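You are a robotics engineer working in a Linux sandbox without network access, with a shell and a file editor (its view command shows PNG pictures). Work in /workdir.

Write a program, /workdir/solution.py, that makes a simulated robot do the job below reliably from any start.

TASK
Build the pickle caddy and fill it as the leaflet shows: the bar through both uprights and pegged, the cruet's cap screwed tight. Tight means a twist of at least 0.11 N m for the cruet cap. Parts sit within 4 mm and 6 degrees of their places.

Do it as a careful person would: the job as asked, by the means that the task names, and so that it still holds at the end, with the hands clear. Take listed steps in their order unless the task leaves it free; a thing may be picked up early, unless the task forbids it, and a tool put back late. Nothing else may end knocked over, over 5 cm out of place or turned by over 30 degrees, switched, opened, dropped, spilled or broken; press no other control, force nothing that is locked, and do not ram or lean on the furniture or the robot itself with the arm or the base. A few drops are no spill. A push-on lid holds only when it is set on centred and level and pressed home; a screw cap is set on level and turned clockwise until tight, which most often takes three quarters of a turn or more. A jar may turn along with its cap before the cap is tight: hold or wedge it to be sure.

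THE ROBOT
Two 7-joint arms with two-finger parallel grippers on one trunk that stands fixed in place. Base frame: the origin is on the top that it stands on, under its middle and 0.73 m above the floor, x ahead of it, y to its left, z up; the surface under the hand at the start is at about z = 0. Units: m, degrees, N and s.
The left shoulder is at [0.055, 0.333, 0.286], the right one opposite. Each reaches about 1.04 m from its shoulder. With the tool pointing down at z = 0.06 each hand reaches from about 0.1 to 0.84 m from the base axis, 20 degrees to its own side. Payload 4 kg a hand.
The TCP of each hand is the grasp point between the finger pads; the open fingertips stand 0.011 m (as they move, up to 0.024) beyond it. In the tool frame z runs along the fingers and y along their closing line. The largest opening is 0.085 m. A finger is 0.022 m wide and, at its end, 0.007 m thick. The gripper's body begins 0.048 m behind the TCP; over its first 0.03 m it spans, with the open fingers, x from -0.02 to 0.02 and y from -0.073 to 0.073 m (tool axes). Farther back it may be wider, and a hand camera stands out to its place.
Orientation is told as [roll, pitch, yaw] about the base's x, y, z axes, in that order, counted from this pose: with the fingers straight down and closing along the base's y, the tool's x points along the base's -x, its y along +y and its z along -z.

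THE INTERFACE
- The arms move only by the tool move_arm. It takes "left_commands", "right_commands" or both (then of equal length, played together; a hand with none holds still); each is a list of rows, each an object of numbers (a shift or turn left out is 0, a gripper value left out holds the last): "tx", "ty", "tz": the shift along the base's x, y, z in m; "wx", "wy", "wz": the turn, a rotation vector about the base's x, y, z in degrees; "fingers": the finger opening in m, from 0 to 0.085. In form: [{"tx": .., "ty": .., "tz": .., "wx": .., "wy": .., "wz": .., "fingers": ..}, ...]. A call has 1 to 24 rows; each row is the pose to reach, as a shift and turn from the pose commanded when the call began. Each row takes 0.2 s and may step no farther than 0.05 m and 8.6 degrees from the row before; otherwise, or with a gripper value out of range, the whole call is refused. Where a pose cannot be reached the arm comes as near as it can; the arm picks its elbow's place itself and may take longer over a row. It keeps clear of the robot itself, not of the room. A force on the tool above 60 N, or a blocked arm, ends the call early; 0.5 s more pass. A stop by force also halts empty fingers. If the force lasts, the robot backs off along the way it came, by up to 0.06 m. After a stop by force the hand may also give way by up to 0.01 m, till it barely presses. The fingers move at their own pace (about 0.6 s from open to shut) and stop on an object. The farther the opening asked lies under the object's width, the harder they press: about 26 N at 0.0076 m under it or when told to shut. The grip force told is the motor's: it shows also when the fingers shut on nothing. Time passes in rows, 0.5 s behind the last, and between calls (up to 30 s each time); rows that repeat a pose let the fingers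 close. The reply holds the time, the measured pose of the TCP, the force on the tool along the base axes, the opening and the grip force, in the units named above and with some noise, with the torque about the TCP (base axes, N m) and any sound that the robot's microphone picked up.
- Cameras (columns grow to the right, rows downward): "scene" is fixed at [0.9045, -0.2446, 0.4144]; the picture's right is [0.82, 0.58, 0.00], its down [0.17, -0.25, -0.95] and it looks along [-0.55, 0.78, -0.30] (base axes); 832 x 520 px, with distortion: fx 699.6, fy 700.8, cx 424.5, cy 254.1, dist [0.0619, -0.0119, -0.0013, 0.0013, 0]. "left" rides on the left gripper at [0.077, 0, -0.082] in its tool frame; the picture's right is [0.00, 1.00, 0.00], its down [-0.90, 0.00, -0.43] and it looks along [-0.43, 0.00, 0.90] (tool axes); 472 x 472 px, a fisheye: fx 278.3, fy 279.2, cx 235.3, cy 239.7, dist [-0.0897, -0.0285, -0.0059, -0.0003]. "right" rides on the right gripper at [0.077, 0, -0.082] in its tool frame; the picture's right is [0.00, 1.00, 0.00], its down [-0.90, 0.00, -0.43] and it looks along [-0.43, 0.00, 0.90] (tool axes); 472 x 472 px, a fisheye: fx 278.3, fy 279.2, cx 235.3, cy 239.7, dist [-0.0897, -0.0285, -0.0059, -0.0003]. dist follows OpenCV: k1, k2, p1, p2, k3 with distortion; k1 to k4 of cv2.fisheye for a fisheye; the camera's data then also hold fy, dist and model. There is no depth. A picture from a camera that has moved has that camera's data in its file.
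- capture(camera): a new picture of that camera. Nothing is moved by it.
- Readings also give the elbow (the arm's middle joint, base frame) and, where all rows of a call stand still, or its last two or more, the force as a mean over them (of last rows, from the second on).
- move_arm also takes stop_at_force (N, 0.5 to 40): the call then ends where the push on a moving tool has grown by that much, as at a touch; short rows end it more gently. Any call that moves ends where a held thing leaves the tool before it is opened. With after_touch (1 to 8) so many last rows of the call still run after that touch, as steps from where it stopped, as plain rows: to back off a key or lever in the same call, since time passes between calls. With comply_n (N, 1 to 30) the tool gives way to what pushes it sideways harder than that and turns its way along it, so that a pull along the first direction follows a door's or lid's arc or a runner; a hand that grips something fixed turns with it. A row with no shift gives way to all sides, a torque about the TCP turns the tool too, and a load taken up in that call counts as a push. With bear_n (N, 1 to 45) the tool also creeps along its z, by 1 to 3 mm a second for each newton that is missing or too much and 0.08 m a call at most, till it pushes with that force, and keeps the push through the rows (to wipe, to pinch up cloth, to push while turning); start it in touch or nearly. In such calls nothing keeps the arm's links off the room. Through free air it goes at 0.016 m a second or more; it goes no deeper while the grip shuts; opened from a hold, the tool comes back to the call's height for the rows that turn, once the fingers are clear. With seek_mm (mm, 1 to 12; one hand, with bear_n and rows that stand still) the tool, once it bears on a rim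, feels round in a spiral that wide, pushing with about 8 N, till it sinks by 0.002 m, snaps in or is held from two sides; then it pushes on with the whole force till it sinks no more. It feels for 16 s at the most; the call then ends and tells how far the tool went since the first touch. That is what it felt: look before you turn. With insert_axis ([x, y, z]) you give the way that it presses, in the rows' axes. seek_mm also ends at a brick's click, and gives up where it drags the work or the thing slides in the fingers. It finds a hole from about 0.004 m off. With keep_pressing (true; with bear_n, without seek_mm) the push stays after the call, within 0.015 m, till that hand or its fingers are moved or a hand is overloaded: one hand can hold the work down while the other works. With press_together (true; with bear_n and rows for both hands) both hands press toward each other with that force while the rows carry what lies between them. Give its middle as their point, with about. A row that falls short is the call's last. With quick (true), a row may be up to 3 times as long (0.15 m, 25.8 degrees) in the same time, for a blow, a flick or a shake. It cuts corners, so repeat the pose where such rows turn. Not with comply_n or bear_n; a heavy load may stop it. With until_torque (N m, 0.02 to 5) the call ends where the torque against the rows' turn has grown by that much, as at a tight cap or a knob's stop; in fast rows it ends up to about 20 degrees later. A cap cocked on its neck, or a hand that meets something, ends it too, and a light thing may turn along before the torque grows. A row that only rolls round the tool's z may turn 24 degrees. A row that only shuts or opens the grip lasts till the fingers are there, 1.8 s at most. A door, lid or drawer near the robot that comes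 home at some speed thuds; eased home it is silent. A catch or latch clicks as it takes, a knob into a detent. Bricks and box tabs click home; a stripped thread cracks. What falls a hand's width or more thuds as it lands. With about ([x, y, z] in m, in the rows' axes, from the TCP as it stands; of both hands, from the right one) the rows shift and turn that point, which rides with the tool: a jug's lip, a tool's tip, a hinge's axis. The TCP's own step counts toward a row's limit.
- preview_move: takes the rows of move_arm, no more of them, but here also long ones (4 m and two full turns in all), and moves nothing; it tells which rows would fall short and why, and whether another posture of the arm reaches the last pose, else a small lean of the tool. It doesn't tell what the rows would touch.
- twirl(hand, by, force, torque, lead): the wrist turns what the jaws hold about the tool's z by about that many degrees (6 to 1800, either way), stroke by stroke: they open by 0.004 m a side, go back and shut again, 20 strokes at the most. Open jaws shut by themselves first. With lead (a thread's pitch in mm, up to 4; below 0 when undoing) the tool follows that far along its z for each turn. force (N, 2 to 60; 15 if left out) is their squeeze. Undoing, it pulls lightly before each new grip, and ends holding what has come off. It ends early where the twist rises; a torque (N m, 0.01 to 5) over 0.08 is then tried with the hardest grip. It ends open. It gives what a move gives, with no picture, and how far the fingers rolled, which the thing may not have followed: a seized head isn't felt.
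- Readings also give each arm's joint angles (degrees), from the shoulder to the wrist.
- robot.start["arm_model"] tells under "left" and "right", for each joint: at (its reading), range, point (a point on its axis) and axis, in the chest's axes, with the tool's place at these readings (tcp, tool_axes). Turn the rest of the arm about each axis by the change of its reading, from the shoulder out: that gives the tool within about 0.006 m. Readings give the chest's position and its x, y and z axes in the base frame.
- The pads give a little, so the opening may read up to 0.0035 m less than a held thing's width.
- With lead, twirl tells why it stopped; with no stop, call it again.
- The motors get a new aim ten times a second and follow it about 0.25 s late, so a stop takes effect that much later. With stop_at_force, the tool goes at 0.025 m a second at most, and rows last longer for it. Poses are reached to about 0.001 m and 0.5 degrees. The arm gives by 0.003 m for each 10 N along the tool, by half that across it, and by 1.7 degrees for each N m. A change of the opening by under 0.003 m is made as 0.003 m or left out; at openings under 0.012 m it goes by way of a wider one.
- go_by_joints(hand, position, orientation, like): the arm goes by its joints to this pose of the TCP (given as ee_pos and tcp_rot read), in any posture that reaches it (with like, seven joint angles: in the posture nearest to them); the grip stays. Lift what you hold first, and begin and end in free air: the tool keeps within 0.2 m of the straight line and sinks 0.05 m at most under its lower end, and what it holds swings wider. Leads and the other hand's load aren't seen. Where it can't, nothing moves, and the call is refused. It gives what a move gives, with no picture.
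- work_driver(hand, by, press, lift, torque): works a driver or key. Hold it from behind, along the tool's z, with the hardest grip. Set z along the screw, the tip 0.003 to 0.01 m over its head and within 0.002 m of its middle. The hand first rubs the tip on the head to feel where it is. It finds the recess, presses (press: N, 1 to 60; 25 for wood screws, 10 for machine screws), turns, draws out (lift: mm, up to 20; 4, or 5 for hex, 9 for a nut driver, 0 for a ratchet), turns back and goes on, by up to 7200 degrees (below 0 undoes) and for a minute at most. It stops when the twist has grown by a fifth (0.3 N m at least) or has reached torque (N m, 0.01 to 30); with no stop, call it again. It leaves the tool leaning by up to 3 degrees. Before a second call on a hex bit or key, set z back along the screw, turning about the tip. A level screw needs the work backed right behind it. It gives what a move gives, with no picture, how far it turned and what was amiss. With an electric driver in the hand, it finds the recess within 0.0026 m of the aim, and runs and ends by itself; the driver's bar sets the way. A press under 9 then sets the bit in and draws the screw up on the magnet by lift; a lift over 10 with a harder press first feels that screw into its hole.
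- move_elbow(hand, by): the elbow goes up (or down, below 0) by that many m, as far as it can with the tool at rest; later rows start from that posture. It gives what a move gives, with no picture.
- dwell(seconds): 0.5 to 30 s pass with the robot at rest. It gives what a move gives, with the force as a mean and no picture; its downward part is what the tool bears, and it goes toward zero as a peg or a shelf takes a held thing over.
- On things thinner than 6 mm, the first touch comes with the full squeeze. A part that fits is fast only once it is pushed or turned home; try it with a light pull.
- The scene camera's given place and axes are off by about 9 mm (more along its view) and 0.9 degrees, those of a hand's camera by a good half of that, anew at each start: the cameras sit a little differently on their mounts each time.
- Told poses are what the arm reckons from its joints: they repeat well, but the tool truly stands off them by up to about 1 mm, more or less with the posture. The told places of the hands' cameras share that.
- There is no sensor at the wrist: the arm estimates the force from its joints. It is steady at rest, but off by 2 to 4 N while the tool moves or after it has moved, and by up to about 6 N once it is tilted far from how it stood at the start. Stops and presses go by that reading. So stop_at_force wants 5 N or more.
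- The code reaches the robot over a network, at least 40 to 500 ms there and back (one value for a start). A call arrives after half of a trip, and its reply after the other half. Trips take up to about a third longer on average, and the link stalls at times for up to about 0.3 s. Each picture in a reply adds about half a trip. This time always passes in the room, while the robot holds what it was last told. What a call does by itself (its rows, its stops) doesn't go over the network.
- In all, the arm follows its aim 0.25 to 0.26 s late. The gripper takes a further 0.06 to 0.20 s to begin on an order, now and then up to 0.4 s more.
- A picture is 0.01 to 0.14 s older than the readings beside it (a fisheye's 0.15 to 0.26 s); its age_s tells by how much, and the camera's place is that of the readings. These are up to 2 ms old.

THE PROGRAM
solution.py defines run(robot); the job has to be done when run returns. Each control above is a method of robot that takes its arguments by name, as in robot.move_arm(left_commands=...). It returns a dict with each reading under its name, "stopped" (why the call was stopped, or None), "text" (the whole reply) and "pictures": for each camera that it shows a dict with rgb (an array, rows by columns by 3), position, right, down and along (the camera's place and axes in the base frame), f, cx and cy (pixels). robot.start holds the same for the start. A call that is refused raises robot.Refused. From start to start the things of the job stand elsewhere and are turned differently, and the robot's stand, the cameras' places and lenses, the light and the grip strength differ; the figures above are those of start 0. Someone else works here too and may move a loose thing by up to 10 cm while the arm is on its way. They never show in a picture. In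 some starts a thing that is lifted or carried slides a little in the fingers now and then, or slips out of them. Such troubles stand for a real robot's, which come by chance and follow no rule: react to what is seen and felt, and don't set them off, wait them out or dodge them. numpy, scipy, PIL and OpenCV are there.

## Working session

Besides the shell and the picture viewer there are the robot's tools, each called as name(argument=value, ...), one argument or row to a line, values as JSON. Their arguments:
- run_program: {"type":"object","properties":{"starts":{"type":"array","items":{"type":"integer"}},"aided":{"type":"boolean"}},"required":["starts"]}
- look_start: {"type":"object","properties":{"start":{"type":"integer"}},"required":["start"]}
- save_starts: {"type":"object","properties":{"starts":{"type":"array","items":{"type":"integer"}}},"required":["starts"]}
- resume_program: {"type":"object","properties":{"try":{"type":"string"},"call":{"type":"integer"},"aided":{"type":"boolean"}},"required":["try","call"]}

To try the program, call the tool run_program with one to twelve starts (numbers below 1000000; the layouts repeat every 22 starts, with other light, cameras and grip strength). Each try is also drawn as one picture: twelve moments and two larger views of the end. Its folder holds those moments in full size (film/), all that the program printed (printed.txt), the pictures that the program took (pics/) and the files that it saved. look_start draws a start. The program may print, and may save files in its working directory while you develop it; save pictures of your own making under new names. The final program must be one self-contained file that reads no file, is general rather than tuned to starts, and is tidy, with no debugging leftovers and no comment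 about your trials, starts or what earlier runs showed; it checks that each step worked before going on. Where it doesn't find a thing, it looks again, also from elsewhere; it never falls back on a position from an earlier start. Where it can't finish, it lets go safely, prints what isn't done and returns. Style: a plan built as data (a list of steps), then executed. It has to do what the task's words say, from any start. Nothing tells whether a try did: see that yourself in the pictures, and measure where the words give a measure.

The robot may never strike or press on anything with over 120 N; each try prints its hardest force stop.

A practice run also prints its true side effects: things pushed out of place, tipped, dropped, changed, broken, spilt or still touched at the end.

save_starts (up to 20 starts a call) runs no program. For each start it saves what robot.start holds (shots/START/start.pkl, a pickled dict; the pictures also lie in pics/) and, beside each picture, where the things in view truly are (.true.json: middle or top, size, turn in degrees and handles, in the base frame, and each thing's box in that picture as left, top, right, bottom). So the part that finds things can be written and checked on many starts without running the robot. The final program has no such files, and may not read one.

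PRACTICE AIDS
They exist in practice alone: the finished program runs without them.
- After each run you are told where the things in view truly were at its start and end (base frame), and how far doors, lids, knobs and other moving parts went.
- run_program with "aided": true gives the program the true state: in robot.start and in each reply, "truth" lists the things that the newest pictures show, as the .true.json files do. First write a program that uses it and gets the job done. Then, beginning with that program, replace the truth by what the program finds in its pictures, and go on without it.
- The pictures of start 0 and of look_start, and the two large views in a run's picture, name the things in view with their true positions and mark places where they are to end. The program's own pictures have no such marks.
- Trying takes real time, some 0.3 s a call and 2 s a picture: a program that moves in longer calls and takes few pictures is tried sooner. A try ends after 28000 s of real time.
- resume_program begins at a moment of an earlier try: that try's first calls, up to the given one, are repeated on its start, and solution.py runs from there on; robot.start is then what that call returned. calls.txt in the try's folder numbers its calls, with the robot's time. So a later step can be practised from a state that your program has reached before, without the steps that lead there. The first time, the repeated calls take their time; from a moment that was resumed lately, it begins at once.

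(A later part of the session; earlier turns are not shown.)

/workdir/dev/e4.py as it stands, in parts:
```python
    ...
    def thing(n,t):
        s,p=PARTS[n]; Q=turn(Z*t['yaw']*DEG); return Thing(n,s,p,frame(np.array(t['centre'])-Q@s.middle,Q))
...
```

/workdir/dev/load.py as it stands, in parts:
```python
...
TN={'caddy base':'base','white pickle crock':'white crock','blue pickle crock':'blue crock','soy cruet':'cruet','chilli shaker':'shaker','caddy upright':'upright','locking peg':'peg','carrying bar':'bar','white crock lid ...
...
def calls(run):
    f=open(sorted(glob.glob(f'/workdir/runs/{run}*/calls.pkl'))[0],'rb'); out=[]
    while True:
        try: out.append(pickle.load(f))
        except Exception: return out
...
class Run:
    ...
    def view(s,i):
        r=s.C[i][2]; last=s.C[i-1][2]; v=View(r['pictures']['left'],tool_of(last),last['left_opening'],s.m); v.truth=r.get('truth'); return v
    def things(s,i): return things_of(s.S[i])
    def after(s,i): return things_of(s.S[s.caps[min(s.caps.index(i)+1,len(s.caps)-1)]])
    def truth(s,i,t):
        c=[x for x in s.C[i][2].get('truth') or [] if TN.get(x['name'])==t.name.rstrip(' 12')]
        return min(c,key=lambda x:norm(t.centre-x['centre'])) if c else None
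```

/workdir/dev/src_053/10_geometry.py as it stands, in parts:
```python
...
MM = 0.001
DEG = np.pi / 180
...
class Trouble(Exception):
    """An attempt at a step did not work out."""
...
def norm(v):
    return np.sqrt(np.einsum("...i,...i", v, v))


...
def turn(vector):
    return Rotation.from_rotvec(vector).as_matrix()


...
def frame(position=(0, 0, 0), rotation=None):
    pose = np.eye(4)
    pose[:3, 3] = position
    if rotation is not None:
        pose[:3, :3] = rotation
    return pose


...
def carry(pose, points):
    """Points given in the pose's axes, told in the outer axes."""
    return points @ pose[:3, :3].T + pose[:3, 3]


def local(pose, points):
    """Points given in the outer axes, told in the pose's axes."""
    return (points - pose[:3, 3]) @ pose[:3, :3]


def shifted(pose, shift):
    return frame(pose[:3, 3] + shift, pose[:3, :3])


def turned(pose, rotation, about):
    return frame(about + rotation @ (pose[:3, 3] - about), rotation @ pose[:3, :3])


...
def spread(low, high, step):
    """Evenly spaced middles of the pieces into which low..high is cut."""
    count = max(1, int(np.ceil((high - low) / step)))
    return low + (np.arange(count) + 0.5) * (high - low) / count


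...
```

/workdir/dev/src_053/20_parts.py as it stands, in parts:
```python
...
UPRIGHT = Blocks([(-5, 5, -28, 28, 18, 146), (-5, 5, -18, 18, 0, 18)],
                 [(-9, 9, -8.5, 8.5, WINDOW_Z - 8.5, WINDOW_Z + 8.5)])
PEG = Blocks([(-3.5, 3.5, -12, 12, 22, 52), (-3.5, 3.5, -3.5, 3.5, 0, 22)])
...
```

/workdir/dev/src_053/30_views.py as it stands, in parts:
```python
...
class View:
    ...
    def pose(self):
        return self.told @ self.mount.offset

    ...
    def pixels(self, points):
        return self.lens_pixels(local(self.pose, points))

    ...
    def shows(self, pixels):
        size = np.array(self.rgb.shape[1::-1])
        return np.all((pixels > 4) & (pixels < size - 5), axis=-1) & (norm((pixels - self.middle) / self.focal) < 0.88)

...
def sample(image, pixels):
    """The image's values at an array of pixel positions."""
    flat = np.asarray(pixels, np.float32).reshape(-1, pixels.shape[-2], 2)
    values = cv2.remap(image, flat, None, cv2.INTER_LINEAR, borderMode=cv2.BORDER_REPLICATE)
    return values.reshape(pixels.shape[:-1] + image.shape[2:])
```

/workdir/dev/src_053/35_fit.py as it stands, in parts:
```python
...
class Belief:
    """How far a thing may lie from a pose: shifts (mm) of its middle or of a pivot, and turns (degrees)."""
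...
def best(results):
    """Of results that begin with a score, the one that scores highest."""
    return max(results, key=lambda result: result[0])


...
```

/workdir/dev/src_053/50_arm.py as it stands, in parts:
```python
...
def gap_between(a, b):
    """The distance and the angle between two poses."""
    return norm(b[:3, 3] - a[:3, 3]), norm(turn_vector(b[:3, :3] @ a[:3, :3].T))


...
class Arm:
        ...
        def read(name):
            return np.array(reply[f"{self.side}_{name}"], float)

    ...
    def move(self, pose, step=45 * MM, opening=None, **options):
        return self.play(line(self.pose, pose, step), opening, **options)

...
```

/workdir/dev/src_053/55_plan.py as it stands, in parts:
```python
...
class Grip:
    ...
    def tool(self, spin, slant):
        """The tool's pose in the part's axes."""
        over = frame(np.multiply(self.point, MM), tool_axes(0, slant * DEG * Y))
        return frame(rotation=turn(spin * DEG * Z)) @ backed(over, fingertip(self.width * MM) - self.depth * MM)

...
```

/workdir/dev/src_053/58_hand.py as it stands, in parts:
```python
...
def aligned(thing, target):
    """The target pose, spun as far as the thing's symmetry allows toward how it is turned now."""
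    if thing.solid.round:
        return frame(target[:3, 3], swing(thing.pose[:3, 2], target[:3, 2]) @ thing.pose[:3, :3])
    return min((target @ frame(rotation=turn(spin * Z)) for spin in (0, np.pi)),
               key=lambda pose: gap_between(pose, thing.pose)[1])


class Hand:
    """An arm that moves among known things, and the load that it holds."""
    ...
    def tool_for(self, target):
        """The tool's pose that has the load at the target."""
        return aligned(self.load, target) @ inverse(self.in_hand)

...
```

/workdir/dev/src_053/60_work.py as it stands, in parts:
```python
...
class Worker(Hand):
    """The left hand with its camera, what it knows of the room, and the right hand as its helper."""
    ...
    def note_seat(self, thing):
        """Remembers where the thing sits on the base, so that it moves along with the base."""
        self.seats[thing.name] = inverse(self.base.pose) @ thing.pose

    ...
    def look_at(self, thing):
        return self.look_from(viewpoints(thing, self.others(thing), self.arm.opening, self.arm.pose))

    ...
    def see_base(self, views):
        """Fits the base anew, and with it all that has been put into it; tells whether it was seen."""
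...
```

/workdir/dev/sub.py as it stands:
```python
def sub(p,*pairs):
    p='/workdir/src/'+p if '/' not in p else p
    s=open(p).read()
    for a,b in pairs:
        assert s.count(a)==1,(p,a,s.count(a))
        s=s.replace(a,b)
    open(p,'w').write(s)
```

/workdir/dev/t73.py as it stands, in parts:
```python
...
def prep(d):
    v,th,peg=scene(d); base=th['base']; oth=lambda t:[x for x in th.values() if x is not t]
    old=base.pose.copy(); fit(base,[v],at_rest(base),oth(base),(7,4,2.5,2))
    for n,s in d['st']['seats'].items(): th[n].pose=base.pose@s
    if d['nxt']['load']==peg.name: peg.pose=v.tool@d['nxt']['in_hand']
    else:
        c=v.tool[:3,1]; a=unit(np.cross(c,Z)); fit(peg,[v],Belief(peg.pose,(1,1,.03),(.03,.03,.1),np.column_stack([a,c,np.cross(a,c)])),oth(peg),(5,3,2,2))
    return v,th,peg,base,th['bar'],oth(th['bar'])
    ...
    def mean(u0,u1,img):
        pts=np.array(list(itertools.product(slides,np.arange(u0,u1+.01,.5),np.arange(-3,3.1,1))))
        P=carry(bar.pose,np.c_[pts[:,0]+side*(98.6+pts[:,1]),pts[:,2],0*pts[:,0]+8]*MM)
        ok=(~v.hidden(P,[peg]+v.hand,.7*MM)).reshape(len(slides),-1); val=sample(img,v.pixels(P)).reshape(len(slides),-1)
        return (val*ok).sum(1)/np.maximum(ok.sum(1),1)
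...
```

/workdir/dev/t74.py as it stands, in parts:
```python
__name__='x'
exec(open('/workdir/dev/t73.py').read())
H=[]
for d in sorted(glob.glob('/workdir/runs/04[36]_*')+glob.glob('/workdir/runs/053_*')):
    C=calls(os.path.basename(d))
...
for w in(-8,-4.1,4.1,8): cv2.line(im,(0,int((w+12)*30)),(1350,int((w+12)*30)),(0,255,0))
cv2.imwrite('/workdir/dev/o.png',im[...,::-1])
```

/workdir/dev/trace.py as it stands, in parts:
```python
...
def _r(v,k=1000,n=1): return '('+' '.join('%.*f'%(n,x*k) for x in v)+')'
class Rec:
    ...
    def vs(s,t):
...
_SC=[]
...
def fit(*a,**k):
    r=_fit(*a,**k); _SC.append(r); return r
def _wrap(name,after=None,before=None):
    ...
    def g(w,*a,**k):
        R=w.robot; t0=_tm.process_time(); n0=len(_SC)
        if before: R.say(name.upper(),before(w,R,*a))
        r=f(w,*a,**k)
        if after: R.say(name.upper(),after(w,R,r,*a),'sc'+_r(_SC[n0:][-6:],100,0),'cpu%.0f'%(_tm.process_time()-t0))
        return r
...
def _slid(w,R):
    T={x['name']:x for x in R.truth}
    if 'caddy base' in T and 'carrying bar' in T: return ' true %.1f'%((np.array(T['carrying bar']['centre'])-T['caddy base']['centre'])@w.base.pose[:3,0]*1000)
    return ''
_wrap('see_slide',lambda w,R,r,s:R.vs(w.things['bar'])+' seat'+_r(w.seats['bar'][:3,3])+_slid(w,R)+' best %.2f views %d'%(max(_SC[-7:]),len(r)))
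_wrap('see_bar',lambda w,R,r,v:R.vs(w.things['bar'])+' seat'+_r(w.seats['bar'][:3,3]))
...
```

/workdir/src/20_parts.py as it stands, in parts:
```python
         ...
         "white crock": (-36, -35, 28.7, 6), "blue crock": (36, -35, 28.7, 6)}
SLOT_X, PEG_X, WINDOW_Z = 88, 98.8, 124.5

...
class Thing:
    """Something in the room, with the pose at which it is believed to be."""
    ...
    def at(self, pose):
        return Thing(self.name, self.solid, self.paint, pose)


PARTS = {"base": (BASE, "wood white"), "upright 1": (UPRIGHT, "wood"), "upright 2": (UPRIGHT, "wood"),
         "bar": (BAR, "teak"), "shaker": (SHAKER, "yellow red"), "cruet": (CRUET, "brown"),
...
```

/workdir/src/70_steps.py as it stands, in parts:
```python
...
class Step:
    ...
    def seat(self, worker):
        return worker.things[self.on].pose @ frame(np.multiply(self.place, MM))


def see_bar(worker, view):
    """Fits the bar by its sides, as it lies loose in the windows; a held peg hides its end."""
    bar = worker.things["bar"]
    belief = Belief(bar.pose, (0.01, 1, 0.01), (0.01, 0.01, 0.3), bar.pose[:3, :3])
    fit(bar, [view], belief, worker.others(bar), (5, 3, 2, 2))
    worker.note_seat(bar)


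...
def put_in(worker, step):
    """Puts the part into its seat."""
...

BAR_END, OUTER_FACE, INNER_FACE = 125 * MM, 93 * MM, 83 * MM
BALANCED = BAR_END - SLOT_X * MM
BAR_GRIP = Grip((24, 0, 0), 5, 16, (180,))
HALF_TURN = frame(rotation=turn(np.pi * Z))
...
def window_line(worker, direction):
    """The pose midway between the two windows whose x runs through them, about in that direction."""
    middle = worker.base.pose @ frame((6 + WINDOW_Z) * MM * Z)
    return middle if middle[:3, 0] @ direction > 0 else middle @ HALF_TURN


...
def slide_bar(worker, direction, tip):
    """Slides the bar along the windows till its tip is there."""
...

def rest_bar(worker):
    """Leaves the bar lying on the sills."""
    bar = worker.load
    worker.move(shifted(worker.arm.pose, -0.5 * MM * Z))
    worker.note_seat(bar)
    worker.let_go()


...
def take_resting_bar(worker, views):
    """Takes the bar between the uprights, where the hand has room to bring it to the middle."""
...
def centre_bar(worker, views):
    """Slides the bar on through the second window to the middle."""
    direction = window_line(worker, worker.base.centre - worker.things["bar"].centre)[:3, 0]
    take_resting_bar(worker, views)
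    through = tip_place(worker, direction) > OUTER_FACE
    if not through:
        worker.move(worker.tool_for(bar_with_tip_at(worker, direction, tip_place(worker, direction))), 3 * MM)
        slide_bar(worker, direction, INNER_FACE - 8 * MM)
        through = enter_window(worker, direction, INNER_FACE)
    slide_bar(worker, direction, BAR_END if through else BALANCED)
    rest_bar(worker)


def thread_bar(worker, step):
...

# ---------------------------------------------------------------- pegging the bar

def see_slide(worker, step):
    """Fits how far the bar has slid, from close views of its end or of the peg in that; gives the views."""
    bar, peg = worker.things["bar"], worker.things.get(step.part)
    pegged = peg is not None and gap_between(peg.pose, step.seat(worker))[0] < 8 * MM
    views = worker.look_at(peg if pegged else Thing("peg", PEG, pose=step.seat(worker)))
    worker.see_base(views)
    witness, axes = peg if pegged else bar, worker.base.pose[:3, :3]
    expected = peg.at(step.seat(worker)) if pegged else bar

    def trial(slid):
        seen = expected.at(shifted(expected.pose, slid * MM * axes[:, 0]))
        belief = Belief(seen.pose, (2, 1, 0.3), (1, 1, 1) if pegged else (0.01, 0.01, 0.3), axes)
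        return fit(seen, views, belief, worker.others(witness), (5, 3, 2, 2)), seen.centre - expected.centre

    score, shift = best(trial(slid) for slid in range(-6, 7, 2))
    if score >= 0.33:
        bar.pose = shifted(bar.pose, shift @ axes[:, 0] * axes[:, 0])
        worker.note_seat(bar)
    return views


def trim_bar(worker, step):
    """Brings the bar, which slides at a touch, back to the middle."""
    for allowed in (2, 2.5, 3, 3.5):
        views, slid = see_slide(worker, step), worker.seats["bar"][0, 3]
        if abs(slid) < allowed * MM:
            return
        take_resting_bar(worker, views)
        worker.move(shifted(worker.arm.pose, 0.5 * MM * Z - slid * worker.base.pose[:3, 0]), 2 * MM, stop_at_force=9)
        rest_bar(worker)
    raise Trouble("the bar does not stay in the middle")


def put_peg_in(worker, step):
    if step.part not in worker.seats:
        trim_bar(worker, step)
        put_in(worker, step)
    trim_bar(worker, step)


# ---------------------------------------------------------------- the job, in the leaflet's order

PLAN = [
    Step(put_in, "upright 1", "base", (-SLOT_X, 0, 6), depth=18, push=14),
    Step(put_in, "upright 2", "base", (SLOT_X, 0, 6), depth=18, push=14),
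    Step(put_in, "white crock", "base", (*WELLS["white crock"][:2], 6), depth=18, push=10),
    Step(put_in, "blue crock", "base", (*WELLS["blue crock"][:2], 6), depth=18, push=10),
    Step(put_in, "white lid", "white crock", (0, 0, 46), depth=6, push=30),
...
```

```bash
cd /workdir; export OMP_NUM_THREADS=1 OPENBLAS_NUM_THREADS=1; cat > dev/t75.py <<'E'
exec(open('/workdir/dev/load.py').read())
import re
out={}
for d in sorted(glob.glob('/workdir/runs/0[345]*_*')):
    if not os.path.exists(d+'/calls.pkl') or not os.path.exists(d+'/log.txt'): continue
    log=open(d+'/log.txt').read(); marks={m[1]:int(m[2]) for m in re.finditer(r'==== STEP (.*) call (\d+)',log)}
    if 'upright 1' not in marks or 'bar' not in marks: continue
    C=calls(os.path.basename(d))
    def grab(lo,hi,tag):
        acc={}
        for n,k,r in C[lo:hi]:
            T=(r.get('truth') or []) if isinstance(r,dict) and n=='capture' else []
            B=[t for t in T if t['name']=='caddy base']
            if not B: continue
            F=frame(B[0]['centre'],turn(B[0]['yaw']*DEG*Z))
            for t in T:
                p=local(F,np.array(t['centre']))*1000; nm=TN.get(t['name'])
                if nm in('upright','white crock','blue crock','cruet','shaker','bar','peg') and abs(p[0])<106 and abs(p[1])<50:
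                    acc[nm+(('+' if p[0]>0 else '-') if nm in('upright','peg') else '')]=p
        for k,p in acc.items(): out.setdefault((tag,k),[]).append(p)
    grab(marks['white crock'],marks['bar']+3,'before bar')
    if 'peg 1' in marks: grab(marks['peg 1']-3,marks['peg 1']+8,'after bar')
    if 'DONE peg 2' in log: grab(len(C)-30,len(C),'end')
for k in sorted(out):
    a=np.array(out[k]); print(k,len(a),a.mean(0).round(2),a.std(0).round(2),'x range',a[:,0].min().round(1),a[:,0].max().round(1))
E
python3 dev/t75.py
```

```text
('after bar', 'bar') 30 [-2.00e-01  7.00e-02  1.18e+02] [0.87 0.58 0.  ] x range -2.0 2.0
('after bar', 'blue crock') 30 [ 36.4  -35.14  20.  ] [0.64 0.69 0.  ] x range 34.8 37.8
('after bar', 'cruet') 30 [-36.32  36.52  31.  ] [0.63 0.64 0.  ] x range -37.4 -35.2
('after bar', 'shaker') 30 [36.48 35.66 34.  ] [0.54 0.67 0.  ] x range 35.1 37.5
('after bar', 'upright+') 30 [88.38 -0.11 67.  ] [0.8  0.75 0.  ] x range 86.1 91.0
('after bar', 'upright-') 30 [-88.13   0.1   67.  ] [1.2 0.6 0. ] x range -90.7 -86.0
('after bar', 'white crock') 30 [-35.74 -35.3   20.  ] [0.53 0.65 0.  ] x range -36.6 -34.8
('before bar', 'blue crock') 30 [ 36.34 -35.15  20.  ] [0.64 0.63 0.  ] x range 34.8 37.8
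('before bar', 'cruet') 30 [-36.38  36.51  31.  ] [0.55 0.6  0.  ] x range -37.4 -35.4
('before bar', 'shaker') 30 [36.49 35.66 34.  ] [0.55 0.58 0.  ] x range 35.3 37.6
('before bar', 'upright+') 30 [ 8.842e+01 -8.000e-02  6.700e+01] [0.42 0.66 0.  ] x range 87.7 89.4
('before bar', 'upright-') 30 [-8.857e+01 -4.000e-02  6.700e+01] [0.45 0.58 0.  ] x range -89.4 -88.0
('before bar', 'white crock') 30 [-35.74 -35.31  20.  ] [0.51 0.58 0.  ] x range -36.6 -34.6
('end', 'bar') 30 [3.00e-01 4.00e-02 1.18e+02] [1.58 0.42 0.  ] x range -3.0 4.1
('end', 'blue crock') 30 [ 36.4 -35.1  20. ] [0.65 0.77 0.  ] x range 34.8 37.8
('end', 'cruet') 30 [-36.32  36.56  31.  ] [0.63 0.63 0.  ] x range -37.4 -35.2
('end', 'peg+') 30 [ 99.07   0.15 130.  ] [1.65 1.01 0.  ] x range 96.0 102.8
('end', 'peg-') 30 [-98.54   0.2  130.  ] [1.58 0.88 0.  ] x range -102.0 -94.8
('end', 'shaker') 30 [36.48 35.73 34.  ] [0.54 0.69 0.  ] x range 35.1 37.5
('end', 'upright+') 30 [88.68 -0.14 67.  ] [0.84 0.64 0.  ] x range 87.0 90.1
('end', 'upright-') 30 [-88.67   0.12  67.  ] [0.56 0.55 0.  ] x range -89.4 -86.7
('end', 'white crock') 30 [-35.74 -35.23  20.  ] [0.53 0.66 0.  ] x range -36.6 -34.8
```

```bash
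cd /workdir; export OMP_NUM_THREADS=1 OPENBLAS_NUM_THREADS=1; cat > dev/t76.py <<'E'
exec(open('/workdir/dev/load.py').read())
import re
U,V_=np.meshgrid(np.arange(-112,112,.2),np.arange(-82,82,.2)); acc=[]
for d in sorted(glob.glob('/workdir/runs/04[36]_*')+glob.glob('/workdir/runs/053_*')):
    log=open(d+'/log.txt').read(); marks={m[1]:int(m[2]) for m in re.finditer(r'==== STEP (.*) call (\d+)',log)}
    if 'upright 1' not in marks: continue
    R=Run(os.path.basename(d)); caps=[c for c in R.caps if c<=marks['upright 1']][-3:]
    base=R.after(caps[-1])['base']
    for c in caps:
        v=R.view(c); P=carry(base.pose,np.stack([U,V_,0*U+24],-1)*MM); px=v.pixels(P)
        w=sample(v.past_hand,px)*v.shows(px); g=sample(v.rgb.astype(np.float32),px); g/=np.median(g[w>.5].reshape(-1,3),0) if (w>.5).any() else 1
        acc.append((g*w[...,None],w))
im=sum(a for a,w in acc)/sum(w for a,w in acc)[...,None]; g=im.mean(2); print(len(acc))
def edges(prof,xs):
    s=np.abs(np.gradient(prof)); out=[]
    for k in range(3,len(s)-3):
        if s[k]==s[k-3:k+4].max() and s[k]>.008:
            out.append(round(float(xs[k]+.2*.5*(s[k+1]-s[k-1])/(2*s[k]-s[k+1]-s[k-1])),2))
    return out
row=lambda y0,y1:g[int((y0+82)*5):int((y1+82)*5)].mean(0); col=lambda x0,x1:g[:,int((x0+112)*5):int((x1+112)*5)].mean(1)
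print('y=0',edges(row(-4,4),U[0])); print('y=36',edges(row(34,38),U[0])); print('y=-35',edges(row(-37,-33),U[0]))
for x in(-88.5,88.5,-36,36): print('x=',x,edges(col(x-2,x+2),V_[:,0]))
cv2.imwrite('/workdir/dev/o.png',np.clip(im[::-1,:,::-1]*190,0,255).astype(np.uint8))
E
python3 dev/t76.py
```

```text
99
y=0 [-105.11, -93.51, -83.44, 83.44, 88.83, 93.56, 105.17]
y=36 [-105.07, -59.69, -48.4, -19.49, -12.24, 18.35, 26.43, 43.15, 53.66, 105.17]
y=-35 [-105.08, -64.67, -52.38, -14.71, -7.31, 7.38, 16.44, 54.09, 64.69, 105.17]
x= -88.5 [-75.15, -18.01, 17.88, 75.15]
x= 88.5 [-75.18, -18.04, 17.96, 75.12]
x= -36 [-75.13, -63.76, -52.47, -6.17, 12.38, 20.62, 59.64, 75.19]
x= 36 [-75.19, -63.74, -53.86, -6.23, 18.26, 25.98, 53.61, 75.13]
```

View /workdir/dev/o.png

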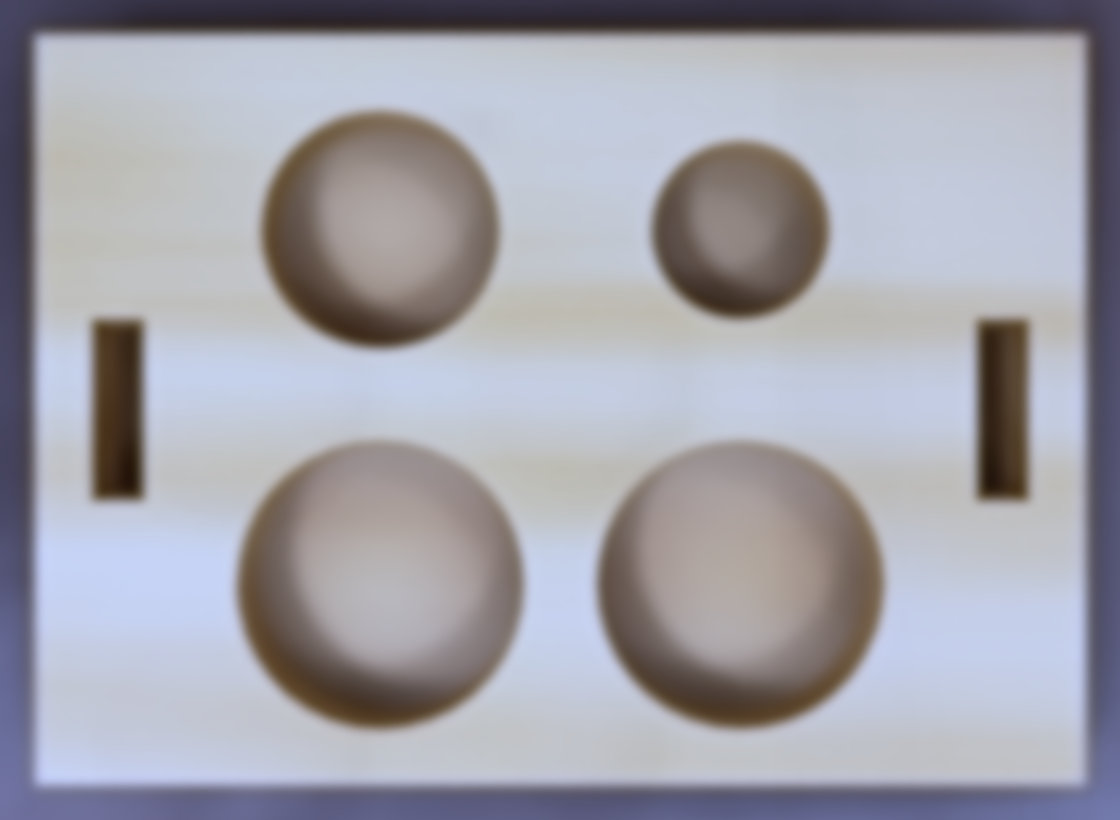

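```bash
cd /workdir; export OMP_NUM_THREADS=1 OPENBLAS_NUM_THREADS=1; sed -i 's/^SLOT_X, PEG_X, WINDOW_Z = 88, 98.8/SLOT_X, PEG_X, WINDOW_Z = 88.5, 98.8/' src/20_parts.py; cd dev; python3 - <<'E'
from sub import sub
sub('70_steps.py',("BAR_END, OUTER_FACE, INNER_FACE = 125 * MM, 93 * MM, 83 * MM","BAR_END, OUTER_FACE, INNER_FACE = 125 * MM, (SLOT_X + 5) * MM, (SLOT_X - 5) * MM"))
E
cd ..; grep -n "\b88\b\|\b93\b\|\b83\b" src/*.py | cut -c1-160; cat > dev/t77.py <<'E'
__name__='x'
exec(open('/workdir/dev/t73.py').read())
seen={}
for d in D:
    key=(d['run'][9:],d['st']['load'])
    if len(seen.get(key,[]))>=3: continue
    v,th,peg,base,bar,others=prep(d); side=np.sign(local(base.pose,peg.centre)[0]); ax=base.pose[:3,0]*side
    if abs(v.tool[:3,1]@ax)<.7: continue
    fit(bar,[v],Belief(bar.pose,(.01,1,.01),(.01,.01,.3),bar.pose[:3,:3]),others,(5,3,2,2)); bar.pose=edges(v,bar,others)[1]
    up=min((th['upright 1'],th['upright 2']),key=lambda t:norm(t.centre-peg.centre)); p0=aligned(up,base.pose@frame((side*SLOT_X*MM,0,6*MM)))
    foot=carry(p0,15*MM*Z)
    def trial(a):
        u=up.at(turned(p0,turn(a*DEG*base.pose[:3,1]),foot))
        return fit(u,[v],Belief(u.pose,(.2,.2,.05),(.3,.6,.3),base.pose[:3,:3],foot),[t for t in th.values() if t is not up],(3,2,2)),u.pose
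    sc,p=best(trial(a) for a in(-2,-1,0,1,2))
    lean=((carry(p,146*MM*Z)-base.centre)@ax)*1000-SLOT_X; slide=(bar.centre-base.centre)@ax*1000
    seen.setdefault(key,[]).append('lean %+.1f bar %+.1f gap %+.1f%s'%(lean,slide,1.8+slide-lean,' in' if d['ok'] else '   '))
for k,v in seen.items(): print(*k,' | '.join(v))
E
python3 dev/t77.py
```

```text
src/20_parts.py:6:SLOT_X, PEG_X, WINDOW_Z = 88.5, 98.8, 124.5
src/20_parts.py:84:    for t in (0.17, 0.5, 0.83):
src/30_views.py:116:        return np.all((pixels > 4) & (pixels < size - 5), axis=-1) & (norm((pixels - self.middle) / self.focal) < 0.88)
121 peg 1 lean +0.1 bar +2.2 gap +3.9 in | lean -0.1 bar -0.4 gap +1.5    | lean -0.5 bar -0.3 gap +2.0 in
121 peg 2 lean -0.0 bar -2.9 gap -1.0    | lean -0.7 bar -2.0 gap +0.5    | lean -0.1 bar -1.7 gap +0.2   
132 peg 1 lean -0.2 bar -0.9 gap +1.1    | lean -1.1 bar -1.5 gap +1.3    | lean -0.7 bar -1.3 gap +1.3   
133 peg 1 lean +0.3 bar +1.3 gap +2.8 in
134 peg 1 lean -4.4 bar -0.2 gap +6.0 in
135 peg 1 lean -0.6 bar +1.0 gap +3.3    | lean -1.1 bar +0.7 gap +3.6    | lean -0.5 bar +1.3 gap +3.6   
135 peg 2 lean +0.4 bar -2.0 gap -0.6    | lean +0.7 bar -1.6 gap -0.6 in
136 peg 1 lean -2.1 bar +1.4 gap +5.4 in
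137 peg 1 lean -4.0 bar -0.3 gap +5.5 in
140 peg 2 lean +0.5 bar -1.7 gap -0.4    | lean -0.1 bar -1.9 gap +0.1    | lean -0.3 bar -1.5 gap +0.6   
141 peg 1 lean -0.5 bar -0.2 gap +2.1 in
139 peg 1 lean -0.9 bar -1.3 gap +1.5    | lean -0.4 bar -0.9 gap +1.4 in
139 peg 2 lean +0.5 bar -2.2 gap -0.9    | lean +0.0 bar -2.3 gap -0.5    | lean +0.0 bar -2.2 gap -0.4   
142 peg 1 lean +0.1 bar -0.6 gap +1.0    | lean +0.5 bar -0.5 gap +0.7 in
143 peg 1 lean -4.4 bar +0.8 gap +7.0 in
143 peg 2 lean -0.6 bar -0.9 gap +1.5    | lean -1.8 bar -1.8 gap +1.8    | lean -0.7 bar -1.0 gap +1.4   
147 peg 1 lean -3.2 bar +0.1 gap +5.1 in
149 peg 2 lean +0.5 bar -1.0 gap +0.4    | lean +0.2 bar -0.9 gap +0.6 in
153 peg 1 lean +0.3 bar -0.4 gap +1.1    | lean +0.9 bar -0.1 gap +0.8 in
153 peg 2 lean -0.3 bar -1.4 gap +0.7    | lean +0.3 bar -0.9 gap +0.6    | lean -0.4 bar -1.4 gap +0.7   
157 peg 1 lean -0.7 bar -0.4 gap +2.1 in
157 peg 2 lean +0.7 bar -1.4 gap -0.3    | lean -0.3 bar -1.7 gap +0.5 in
159 peg 1 lean -4.6 bar -0.8 gap +5.6 in
161 peg 1 lean -0.2 bar -1.3 gap +0.7    | lean -0.1 bar -1.1 gap +0.8 in
161 peg 2 lean +1.7 bar +0.3 gap +0.4 in
203 peg 1 lean +0.1 bar +0.6 gap +2.4 in
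223 peg 1 lean -0.9 bar -0.3 gap +2.4 in
223 peg 2 lean +1.4 bar -0.5 gap -0.0    | lean +2.3 bar +0.9 gap +0.4 in
230 peg 1 lean -0.1 bar -0.2 gap +1.7 in
234 peg 1 lean +3.9 bar -0.6 gap -2.6    | lean -0.9 bar -3.6 gap -0.9    | lean -0.8 bar -3.2 gap -0.7   
234 peg 2 lean -0.1 bar +0.3 gap +2.2    | lean +0.3 bar +1.0 gap +2.4    | lean +0.2 bar +1.0 gap +2.6   
275 peg 1 lean -5.0 bar -0.7 gap +6.0 in
275 peg 2 lean -0.8 bar -0.7 gap +1.9 in
278 peg 1 lean +4.3 bar +0.2 gap -2.3    | lean +2.0 bar -3.1 gap -3.3    | lean +0.6 bar -1.6 gap -0.5   
287 peg 1 lean +0.1 bar -0.9 gap +0.8 in
291 peg 1 lean -4.1 bar +0.8 gap +6.7 in
307 peg 1 lean +0.5 bar -0.3 gap +0.9    | lean +0.3 bar -0.3 gap +1.3    | lean +0.3 bar -0.1 gap +1.5   
307 peg 2 lean -0.2 bar -0.6 gap +1.4    | lean +1.5 bar +0.7 gap +1.0 in
309 peg 1 lean +0.6 bar +0.1 gap +1.3 in
314 peg 1 lean -0.9 bar -2.1 gap +0.6 in
```

```bash
cd /workdir/dev; python3 - <<'E'
from sub import sub
s=open('/workdir/src/70_steps.py').read()
a=s.index('# ---------------------------------------------------------------- pegging the bar'); b=s.index("# ---------------------------------------------------------------- the job")
new='''# ---------------------------------------------------------------- pegging the bar

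def see_lean(worker, views, outward):
    """How far the top of the upright at that end of the base leans outward."""
    upright = max(worker.things["upright 1"], worker.things["upright 2"], key=lambda thing: thing.centre @ outward)
    foot, top = carry(upright.pose, 15 * MM * Z), UPRIGHT.high[2] * Z

    def trial(angle):
        seen = upright.at(turned(upright.pose, turn(angle * DEG * np.cross(Z, outward)), foot))
        belief = Belief(seen.pose, (0.2, 0.2, 0.05), (0.3, 0.6, 0.3), upright.pose[:3, :3], foot)
        return fit(seen, views, belief, worker.others(upright), (3, 2, 2)), carry(seen.pose, top)

    return (best(map(trial, range(-2, 3)))[1] - carry(upright.pose, top)) @ outward


def trim_bar(worker, step):
    """Looks closely at the peg's end of the bar; sees to it that the bar is centred and the hole stands clear."""
    bar, peg = worker.things["bar"], worker.things.get(step.part)
    pegged = peg is not None and gap_between(peg.pose, step.seat(worker))[0] < 8 * MM
    for allowed in np.array([2, 2.5, 3, 3.5]) * MM:
        views = worker.look_at(peg if pegged else Thing("peg", PEG, pose=step.seat(worker)))
        worker.see_base(views)
        see_slide(worker, peg.at(step.seat(worker)) if pegged else bar, views)
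        outward = window_line(worker, step.seat(worker)[:3, 3] - bar.centre)[:3, 0]
        slid = (bar.centre - worker.base.centre) @ outward
        if abs(slid) < allowed and (pegged or see_lean(worker, views, outward) - slid < allowed - MM):
            return
        take_resting_bar(worker, views)
        rock_bar(worker, shifted(worker.arm.pose, 0.5 * MM * Z - slid * outward), outward)
        rest_bar(worker)
    raise Trouble("the bar does not stay in the middle")


def put_peg_in(worker, step):
    if step.part not in worker.seats:
        trim_bar(worker, step)
        put_in(worker, step)
    trim_bar(worker, step)


'''
open('/workdir/src/70_steps.py','w').write(s[:a]+new+s[b:])
sub('70_steps.py',
('''def see_bar(worker, view):
    """Fits the bar by its sides, as it lies loose in the windows; a held peg hides its end."""
    bar = worker.things["bar"]
    belief = Belief(bar.pose, (0.01, 1, 0.01), (0.01, 0.01, 0.3), bar.pose[:3, :3])
    fit(bar, [view], belief, worker.others(bar), (5, 3, 2, 2))
    worker.note_seat(bar)
''','''def see_slide(worker, witness, views):
    """Fits how far the bar has slid along the windows, by the bar itself or by a peg in it."""
    bar, others = worker.things["bar"], [thing for thing in worker.things.values() if thing.name != witness.name]
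    axes = bar.pose[:3, :3]

    def trial(slid):
        seen = witness.at(shifted(witness.pose, slid * MM * axes[:, 0]))
        score = fit(seen, views, Belief(seen.pose, (1, 1, 0.01), (0.01, 0.01, 0.3), axes), others, (3, 2, 2))
        return score, (seen.centre - witness.centre) @ axes[:, 0]

    score, slid = best(map(trial, spread(-6, 6, 1.5)))
    if score >= 0.33:
        bar.pose = shifted(bar.pose, slid * axes[:, 0])
        worker.note_seat(bar)


def see_bar(worker, view):
    """Fits the bar, which lies loose in the windows; how far it has slid shows only in a view across it."""
    bar = worker.things["bar"]
    belief = Belief(bar.pose, (0.01, 1, 0.01), (0.01, 0.01, 0.3), bar.pose[:3, :3])
    fit(bar, [view], belief, worker.others(bar), (5, 3, 2, 2))
    worker.note_seat(bar)
    if abs(view.tool[:3, 1] @ bar.pose[:3, 0]) > 0.7:
        see_slide(worker, bar, [view])
'''),
('''def rest_bar(worker):''','''def rock_bar(worker, tool, direction):
    """Slides the bar past that pose of the tool and back, which straightens uprights that it has dragged askew."""
    for goal in (shifted(tool, UPRIGHT_PLAY * direction), tool):
        worker.move(goal, 2 * MM, stop_at_force=9)


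def rest_bar(worker):'''),
('''    slide_bar(worker, direction, BAR_END if through else BALANCED)
''','''    slide_bar(worker, direction, BAR_END if through else BALANCED)
    if through:
        rock_bar(worker, worker.tool_for(window_line(worker, direction)), direction)
'''),
('''BAR_GRIP = Grip''','''UPRIGHT_PLAY = 4 * MM  # how far its slot lets an upright lean, at the height of its window
BAR_GRIP = Grip'''))
sub('/workdir/dev/trace.py',("""_wrap('see_slide',lambda w,R,r,s:R.vs(w.things['bar'])+' seat'+_r(w.seats['bar'][:3,3])+_slid(w,R)+' best %.2f views %d'%(max(_SC[-7:]),len(r)))""",
"""_wrap('see_slide',lambda w,R,r,t,v:t.name+' seat'+_r(w.seats['bar'][:3,3])+_slid(w,R)+' best %.2f views %d'%(max(_SC[-9:]),len(v)))
_wrap('see_lean',lambda w,R,r,v,o:'%.1f best %.2f'%(r*1000,max(_SC[-5:])))
_wrap('rock_bar',None,lambda w,R,*a:_slid(w,R))"""))
E
grep -n "def spread" -A4 ../src/10_geometry.py; grep -n "self.high\|self.low" ../src/10_geometry.py | head -5
cat > t78.py <<'E'
exec(open('/workdir/dev/load.py').read())
import re
class W:
    others=Hand.others; note_seat=Worker.note_seat; base=Worker.base; see_base=Worker.see_base; move_base=Worker.move_base; load=None
E_=[]
for d in sorted(glob.glob('/workdir/runs/04[36]_*')+glob.glob('/workdir/runs/053_*')):
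    log=open(d+'/log.txt').read(); marks={m[1]:int(m[2]) for m in re.finditer(r'==== STEP (.*) call (\d+)',log)}
    if 'peg 2' not in marks: continue
    R=Run(os.path.basename(d)); out=[]
    for step in PLAN[-2:]:
        caps=[c for c in R.caps if c>marks[step.part]][:2]; V=[R.view(c) for c in caps]
        w=W(); w.things=R.things(caps[0]); w.seats=dict(R.S[caps[0]]['seats'])
        for n,s in(('upright 1',-1),('upright 2',1)): w.seats[n][0,3]=s*SLOT_X*MM
        w.see_base(V); bar=w.things['bar']; see_slide(w,bar,V); outward=window_line(w,step.seat(w)[:3,3]-bar.centre)[:3,0]
        slid=(bar.centre-w.base.centre)@outward*1000; tb=R.truth(caps[1],bar); t0=R.truth(caps[1],w.base); true=(np.array(tb['centre'])-t0['centre'])@outward*1000
        up=max(w.things["upright 1"], w.things["upright 2"], key=lambda thing: thing.centre @ outward); tl=2*((np.array(R.truth(caps[1],up)['centre'])-t0['centre'])@outward*1000-88.5)
        lean=see_lean(w,V,outward)*1000; E_.append((slid-true,lean-tl)); out.append('slid %+.1f (%+.1f) lean %+.1f (%+.1f)'%(slid,true,lean,tl))
    print(d[-3:],' | '.join(out),flush=True)
print(np.mean(E_,0),np.std(E_,0),np.abs(E_).max(0))
E
export OMP_NUM_THREADS=1 OPENBLAS_NUM_THREADS=1; time python3 t78.py
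```

```text
101:def spread(low, high, step):
102-    """Evenly spaced middles of the pieces into which low..high is cut."""
103-    count = max(1, int(np.ceil((high - low) / step)))
104-    return low + (np.arange(count) + 0.5) * (high - low) / count
105-
116:        return (self.low + self.high) / 2
120:        return norm(self.high - self.low) / 2
125:        a, b = (self.low + depth - starts) / slopes, (self.high - depth - starts) / slopes
144:        self.low, self.high = np.array([-radius, -radius, 0]), np.array([radius, radius, height])
215:        self.low = np.min([b[0] for b in self.boxes], axis=0)
121 slid +2.1 (+2.0) lean +0.1 (+1.0) | slid -2.5 (-3.0) lean +0.0 (+1.1)
132 slid -0.7 (-1.0) lean -0.2 (-0.6) | slid +1.1 (+1.0) lean -0.5 (-0.7)
133 slid +1.6 (+0.8) lean +0.5 (-0.4) | slid -1.7 (-1.8) lean +0.3 (-0.1)
134 slid -0.1 (+0.1) lean -4.3 (-4.3) | slid -0.7 (-1.0) lean -0.7 (-2.3)
135 slid +1.1 (+1.0) lean -0.3 (-0.8) | slid -1.8 (-2.0) lean +0.1 (+1.2)
136 slid +1.3 (+2.0) lean -2.1 (-3.3) | slid -2.4 (-2.0) lean -0.6 (-1.1)
137 slid +0.3 (+0.1) lean -4.1 (-2.6) | slid -0.5 (-1.1) lean -0.4 (-0.7)
140 slid +0.5 (+1.2) lean +2.6 (+3.9) | slid -2.0 (-2.2) lean +0.5 (-0.5)
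141 slid +0.0 (+0.0) lean +0.1 (-1.1) | slid -1.1 (-1.0) lean +0.6 (+1.4)
121 slid +0.0 (-0.0) lean +0.4 (+1.0) | slid -0.7 (-1.0) lean +0.7 (+1.0)
139 slid -0.4 (-1.0) lean -0.3 (-0.3) | slid -2.0 (-1.1) lean +0.4 (+1.8)
142 slid -0.2 (-1.0) lean +0.2 (+1.1) | slid -0.2 (-0.0) lean +0.8 (+1.0)
143 slid +0.8 (+1.0) lean -4.4 (-5.0) | slid -0.6 (-1.0) lean -0.3 (-1.0)
147 slid +0.1 (+1.0) lean -3.2 (-3.0) | slid -0.9 (-1.0) lean -0.5 (-1.0)
149 slid -0.2 (-0.0) lean -0.7 (-1.7) | slid -0.8 (-0.9) lean +0.4 (+0.9)
153 slid +0.1 (+0.0) lean +0.6 (+1.0) | slid -1.1 (-1.0) lean +0.3 (+1.0)
157 slid -0.2 (+0.1) lean -0.6 (-0.6) | slid -1.4 (-1.1) lean +0.6 (+1.2)
159 slid +0.4 (-0.0) lean -4.4 (-4.6) | slid +0.3 (+0.0) lean -0.7 (-0.7)
161 slid -1.1 (-1.0) lean +0.0 (-0.3) | slid +0.5 (+0.0) lean +1.8 (+1.9)
203 slid +0.9 (+1.0) lean -0.4 (-0.7) | slid -1.6 (-1.0) lean -0.7 (-0.6)
223 slid -0.4 (+0.1) lean -0.4 (-0.6) | slid -0.4 (-0.1) lean +1.2 (+1.1)
230 slid +0.4 (+1.0) lean +0.3 (+1.0) | slid -1.0 (-1.0) lean +0.7 (+1.0)
234 slid -0.3 (-0.1) lean +4.0 (+4.4) | slid +0.4 (+1.1) lean -0.0 (+0.3)
275 slid -0.7 (-0.0) lean -4.8 (-5.0) | slid -0.5 (+0.0) lean -0.5 (-1.0)
278 slid +0.1 (+0.1) lean +4.3 (+4.4) | slid +0.8 (+0.9) lean +0.1 (+0.3)
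287 slid -0.8 (+0.0) lean +0.1 (-0.0) | slid +0.3 (-0.0) lean +2.5 (+1.8)
291 slid +1.2 (+1.0) lean -4.1 (-2.7) | slid -3.0 (-3.0) lean -2.7 (-2.7)
307 slid +0.1 (-0.0) lean +0.6 (-1.0) | slid -0.2 (+0.0) lean -0.1 (+1.0)
309 slid +0.3 (-0.0) lean +0.7 (-0.1) | slid -0.4 (+0.0) lean +0.1 (-0.1)
314 slid -2.1 (-2.0) lean -0.5 (-1.0) | slid +0.9 (+2.0) lean +0.5 (+1.0)
[-0.0684553  -0.01833515] [0.42237931 0.71945254] [1.03412491 1.59334413]
real	0m49.141s
user	0m46.439s
sys	0m1.984s
```

```bash
cd /workdir; grep -ln "until_torque" dev/*.py src_0*/* 2>/dev/null; grep -n "until_torque" dev/e*.py | cut -c1-220; grep -l "until_" runs/*/log.txt 2>/dev/null | head; grep -h "until_" runs/*/log.txt 2>/dev/null | sed -E 's/ \(-?[0-9]+( -?[0-9]+){6}\)//' | cut -c1-260 | head -20
```

```text
dev/e4.py
dev/e6.py
dev/wedge.py
dev/e4.py:61:            A.play([frame(A.pose[:3,3],turn(-Z*a*DEG)@A.pose[:3,:3]) for a in (8,16,24,32,40,40,40)],bear_n=15,until_torque=0.2)
dev/e6.py:6:            A.play([frame(A.pose[:3,3],turn(-Z*a*DEG)@A.pose[:3,:3]) for a in (0,0,0,5,10,15,20,25,30,35,40,45,45,45)],bear_n=15,until_torque=0.2)
runs/008_start8/log.txt
runs/010_start8/log.txt
runs/037_start86/log.txt
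  #58 move 7 {'bear_n': 15, 'until_torque': 0.2} t86 [413.5, 659.9, 139.8] [-0.2, -0.3, -100.1] F [1.1, -0.1, 1.2] T [0.01, 0.15, 0.17] op22.6 g0 [-74, 45, -54, 91, 40, 64, -70] 
  #59 move 7 {'bear_n': 15, 'until_torque': 0.2} t88 [413.2, 659.2, 115.7] [-0.2, -0.5, -140.2] F [1.3, 0.0, 2.0] T [-0.01, 0.18, 0.12] op22.6 g0 [-76, 51, -60, 93, 48, 65, -36] 
  #60 move 7 {'bear_n': 15, 'until_torque': 0.2} t90 [415.6, 660.2, 103.1] [-0.4, 0.1, 179.5] F [0.4, -0.8, 15.3] T [-0.11, 0.08, 0.1] op23.0 g2 [-78, 55, -65, 94, 54, 67, 0] 
  #65 move 7 {'bear_n': 15, 'until_torque': 0.2} t100 [416.0, 661.7, 100.3] [0.2, 0.2, -99.6] F [-2.6, 0.7, 14.8] T [-0.06, -0.22, -0.13] op28.9 g20 [-70, 46, -45, 94, 38, 56, -69] 
  #66 move 7 {'bear_n': 15, 'until_torque': 0.2} t101 [416.3, 661.7, 103.5] [0.0, 0.1, -125.1] F [-1.0, -0.5, 6.0] T [0.05, 0.03, -0.02] op22.2 g11 [-72, 47, -50, 93, 42, 58, -46] ['stopped in row 4 (left hand): the torque grew by the amount asked; the command
  #5 move 14 {'bear_n': 15, 'until_torque': 0.2} t99 [416.9, 662.0, 107.1] [0.0, 0.2, -104.9] F [-4.6, -1.0, 14.0] T [-0.09, -0.3, -0.11] op31.6 g24 [-42, 36, 0, 94, 0, 48, -31] 
  #6 move 14 {'bear_n': 15, 'until_torque': 0.2} t102 [417.9, 661.7, 106.8] [-0.1, 0.0, -147.0] F [-0.9, -1.3, 1.1] T [0.06, -0.01, 0.02] op31.6 g24 [-49, 37, -10, 94, 8, 49, 2] ['stopped in row 12 (left hand): the torque grew by the amount asked; the commande
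  #12 move 14 {'bear_n': 15, 'until_torque': 0.2} t110 [417.3, 661.4, 106.0] [-0.5, 0.0, -77.8] F [-0.8, -0.3, 0.5] T [0.02, -0.07, 0.11] op31.6 g26 [-36, 37, 10, 94, -7, 49, -52] ['stopped in row 8 (left hand): the torque grew by the amount asked; the command
  #7 move 8 bear_n=13 until_=0.25 t584 (343.1 615.3 104.3) (9.8 -4.3 -65.2) F(-1.7 -0.5 12.3) T(-0.17 -0.41 0.10) op31.4 
  #19 move 8 bear_n=13 until_=0.25 t594 (340.0 614.6 104.8) (6.4 -10.7 -29.1) F(-0.8 -0.2 3.1) T(0.03 -0.13 0.00) op31.1 ['stopped in row 5 (left hand): the torque grew by the amount asked; the commanded pose is now the measured one']
  #29 move 8 bear_n=13 until_=0.25 t604 (340.1 614.6 105.0) (11.1 -6.3 -59.5) F(-2.7 0.2 2.3) T(-0.05 -0.25 -0.16) op31.1 ['stopped in row 8 (left hand): the torque grew by the amount asked; the commanded pose is now the measured one']
  #39 move 8 bear_n=13 until_=0.25 t616 (340.3 615.2 105.1) (10.8 -6.2 -57.2) F(-1.5 0.6 0.1) T(-0.04 -0.10 0.03) op31.4 ['stopped in row 8 (left hand): the torque grew by the amount asked; the commanded pose is now the measured one']
  #49 move 8 bear_n=13 until_=0.25 t625 (339.2 614.6 108.3) (6.2 -12.2 -25.2) F(-1.2 -1.8 1.9) T(0.28 0.08 -0.06) op31.4 ['stopped in row 4 (left hand): the torque grew by the amount asked; the commanded pose is now the measured one']
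  #59 move 8 bear_n=13 until_=0.25 t633 (356.2 614.6 106.4) (0.0 -0.2 -25.7) F(-1.6 -1.8 0.5) T(0.33 0.05 0.05) op31.1 ['stopped in row 5 (left hand): the torque grew by the amount asked; the commanded pose is now the measured one']
  #69 move 8 bear_n=13 until_=0.25 t641 (356.0 614.9 105.9) (0.3 0.0 -25.9) F(-1.4 0.0 2.9) T(0.03 -0.33 -0.14) op31.1 ['stopped in row 5 (left hand): the torque grew by the amount asked; the commanded pose is now the measured one']
```

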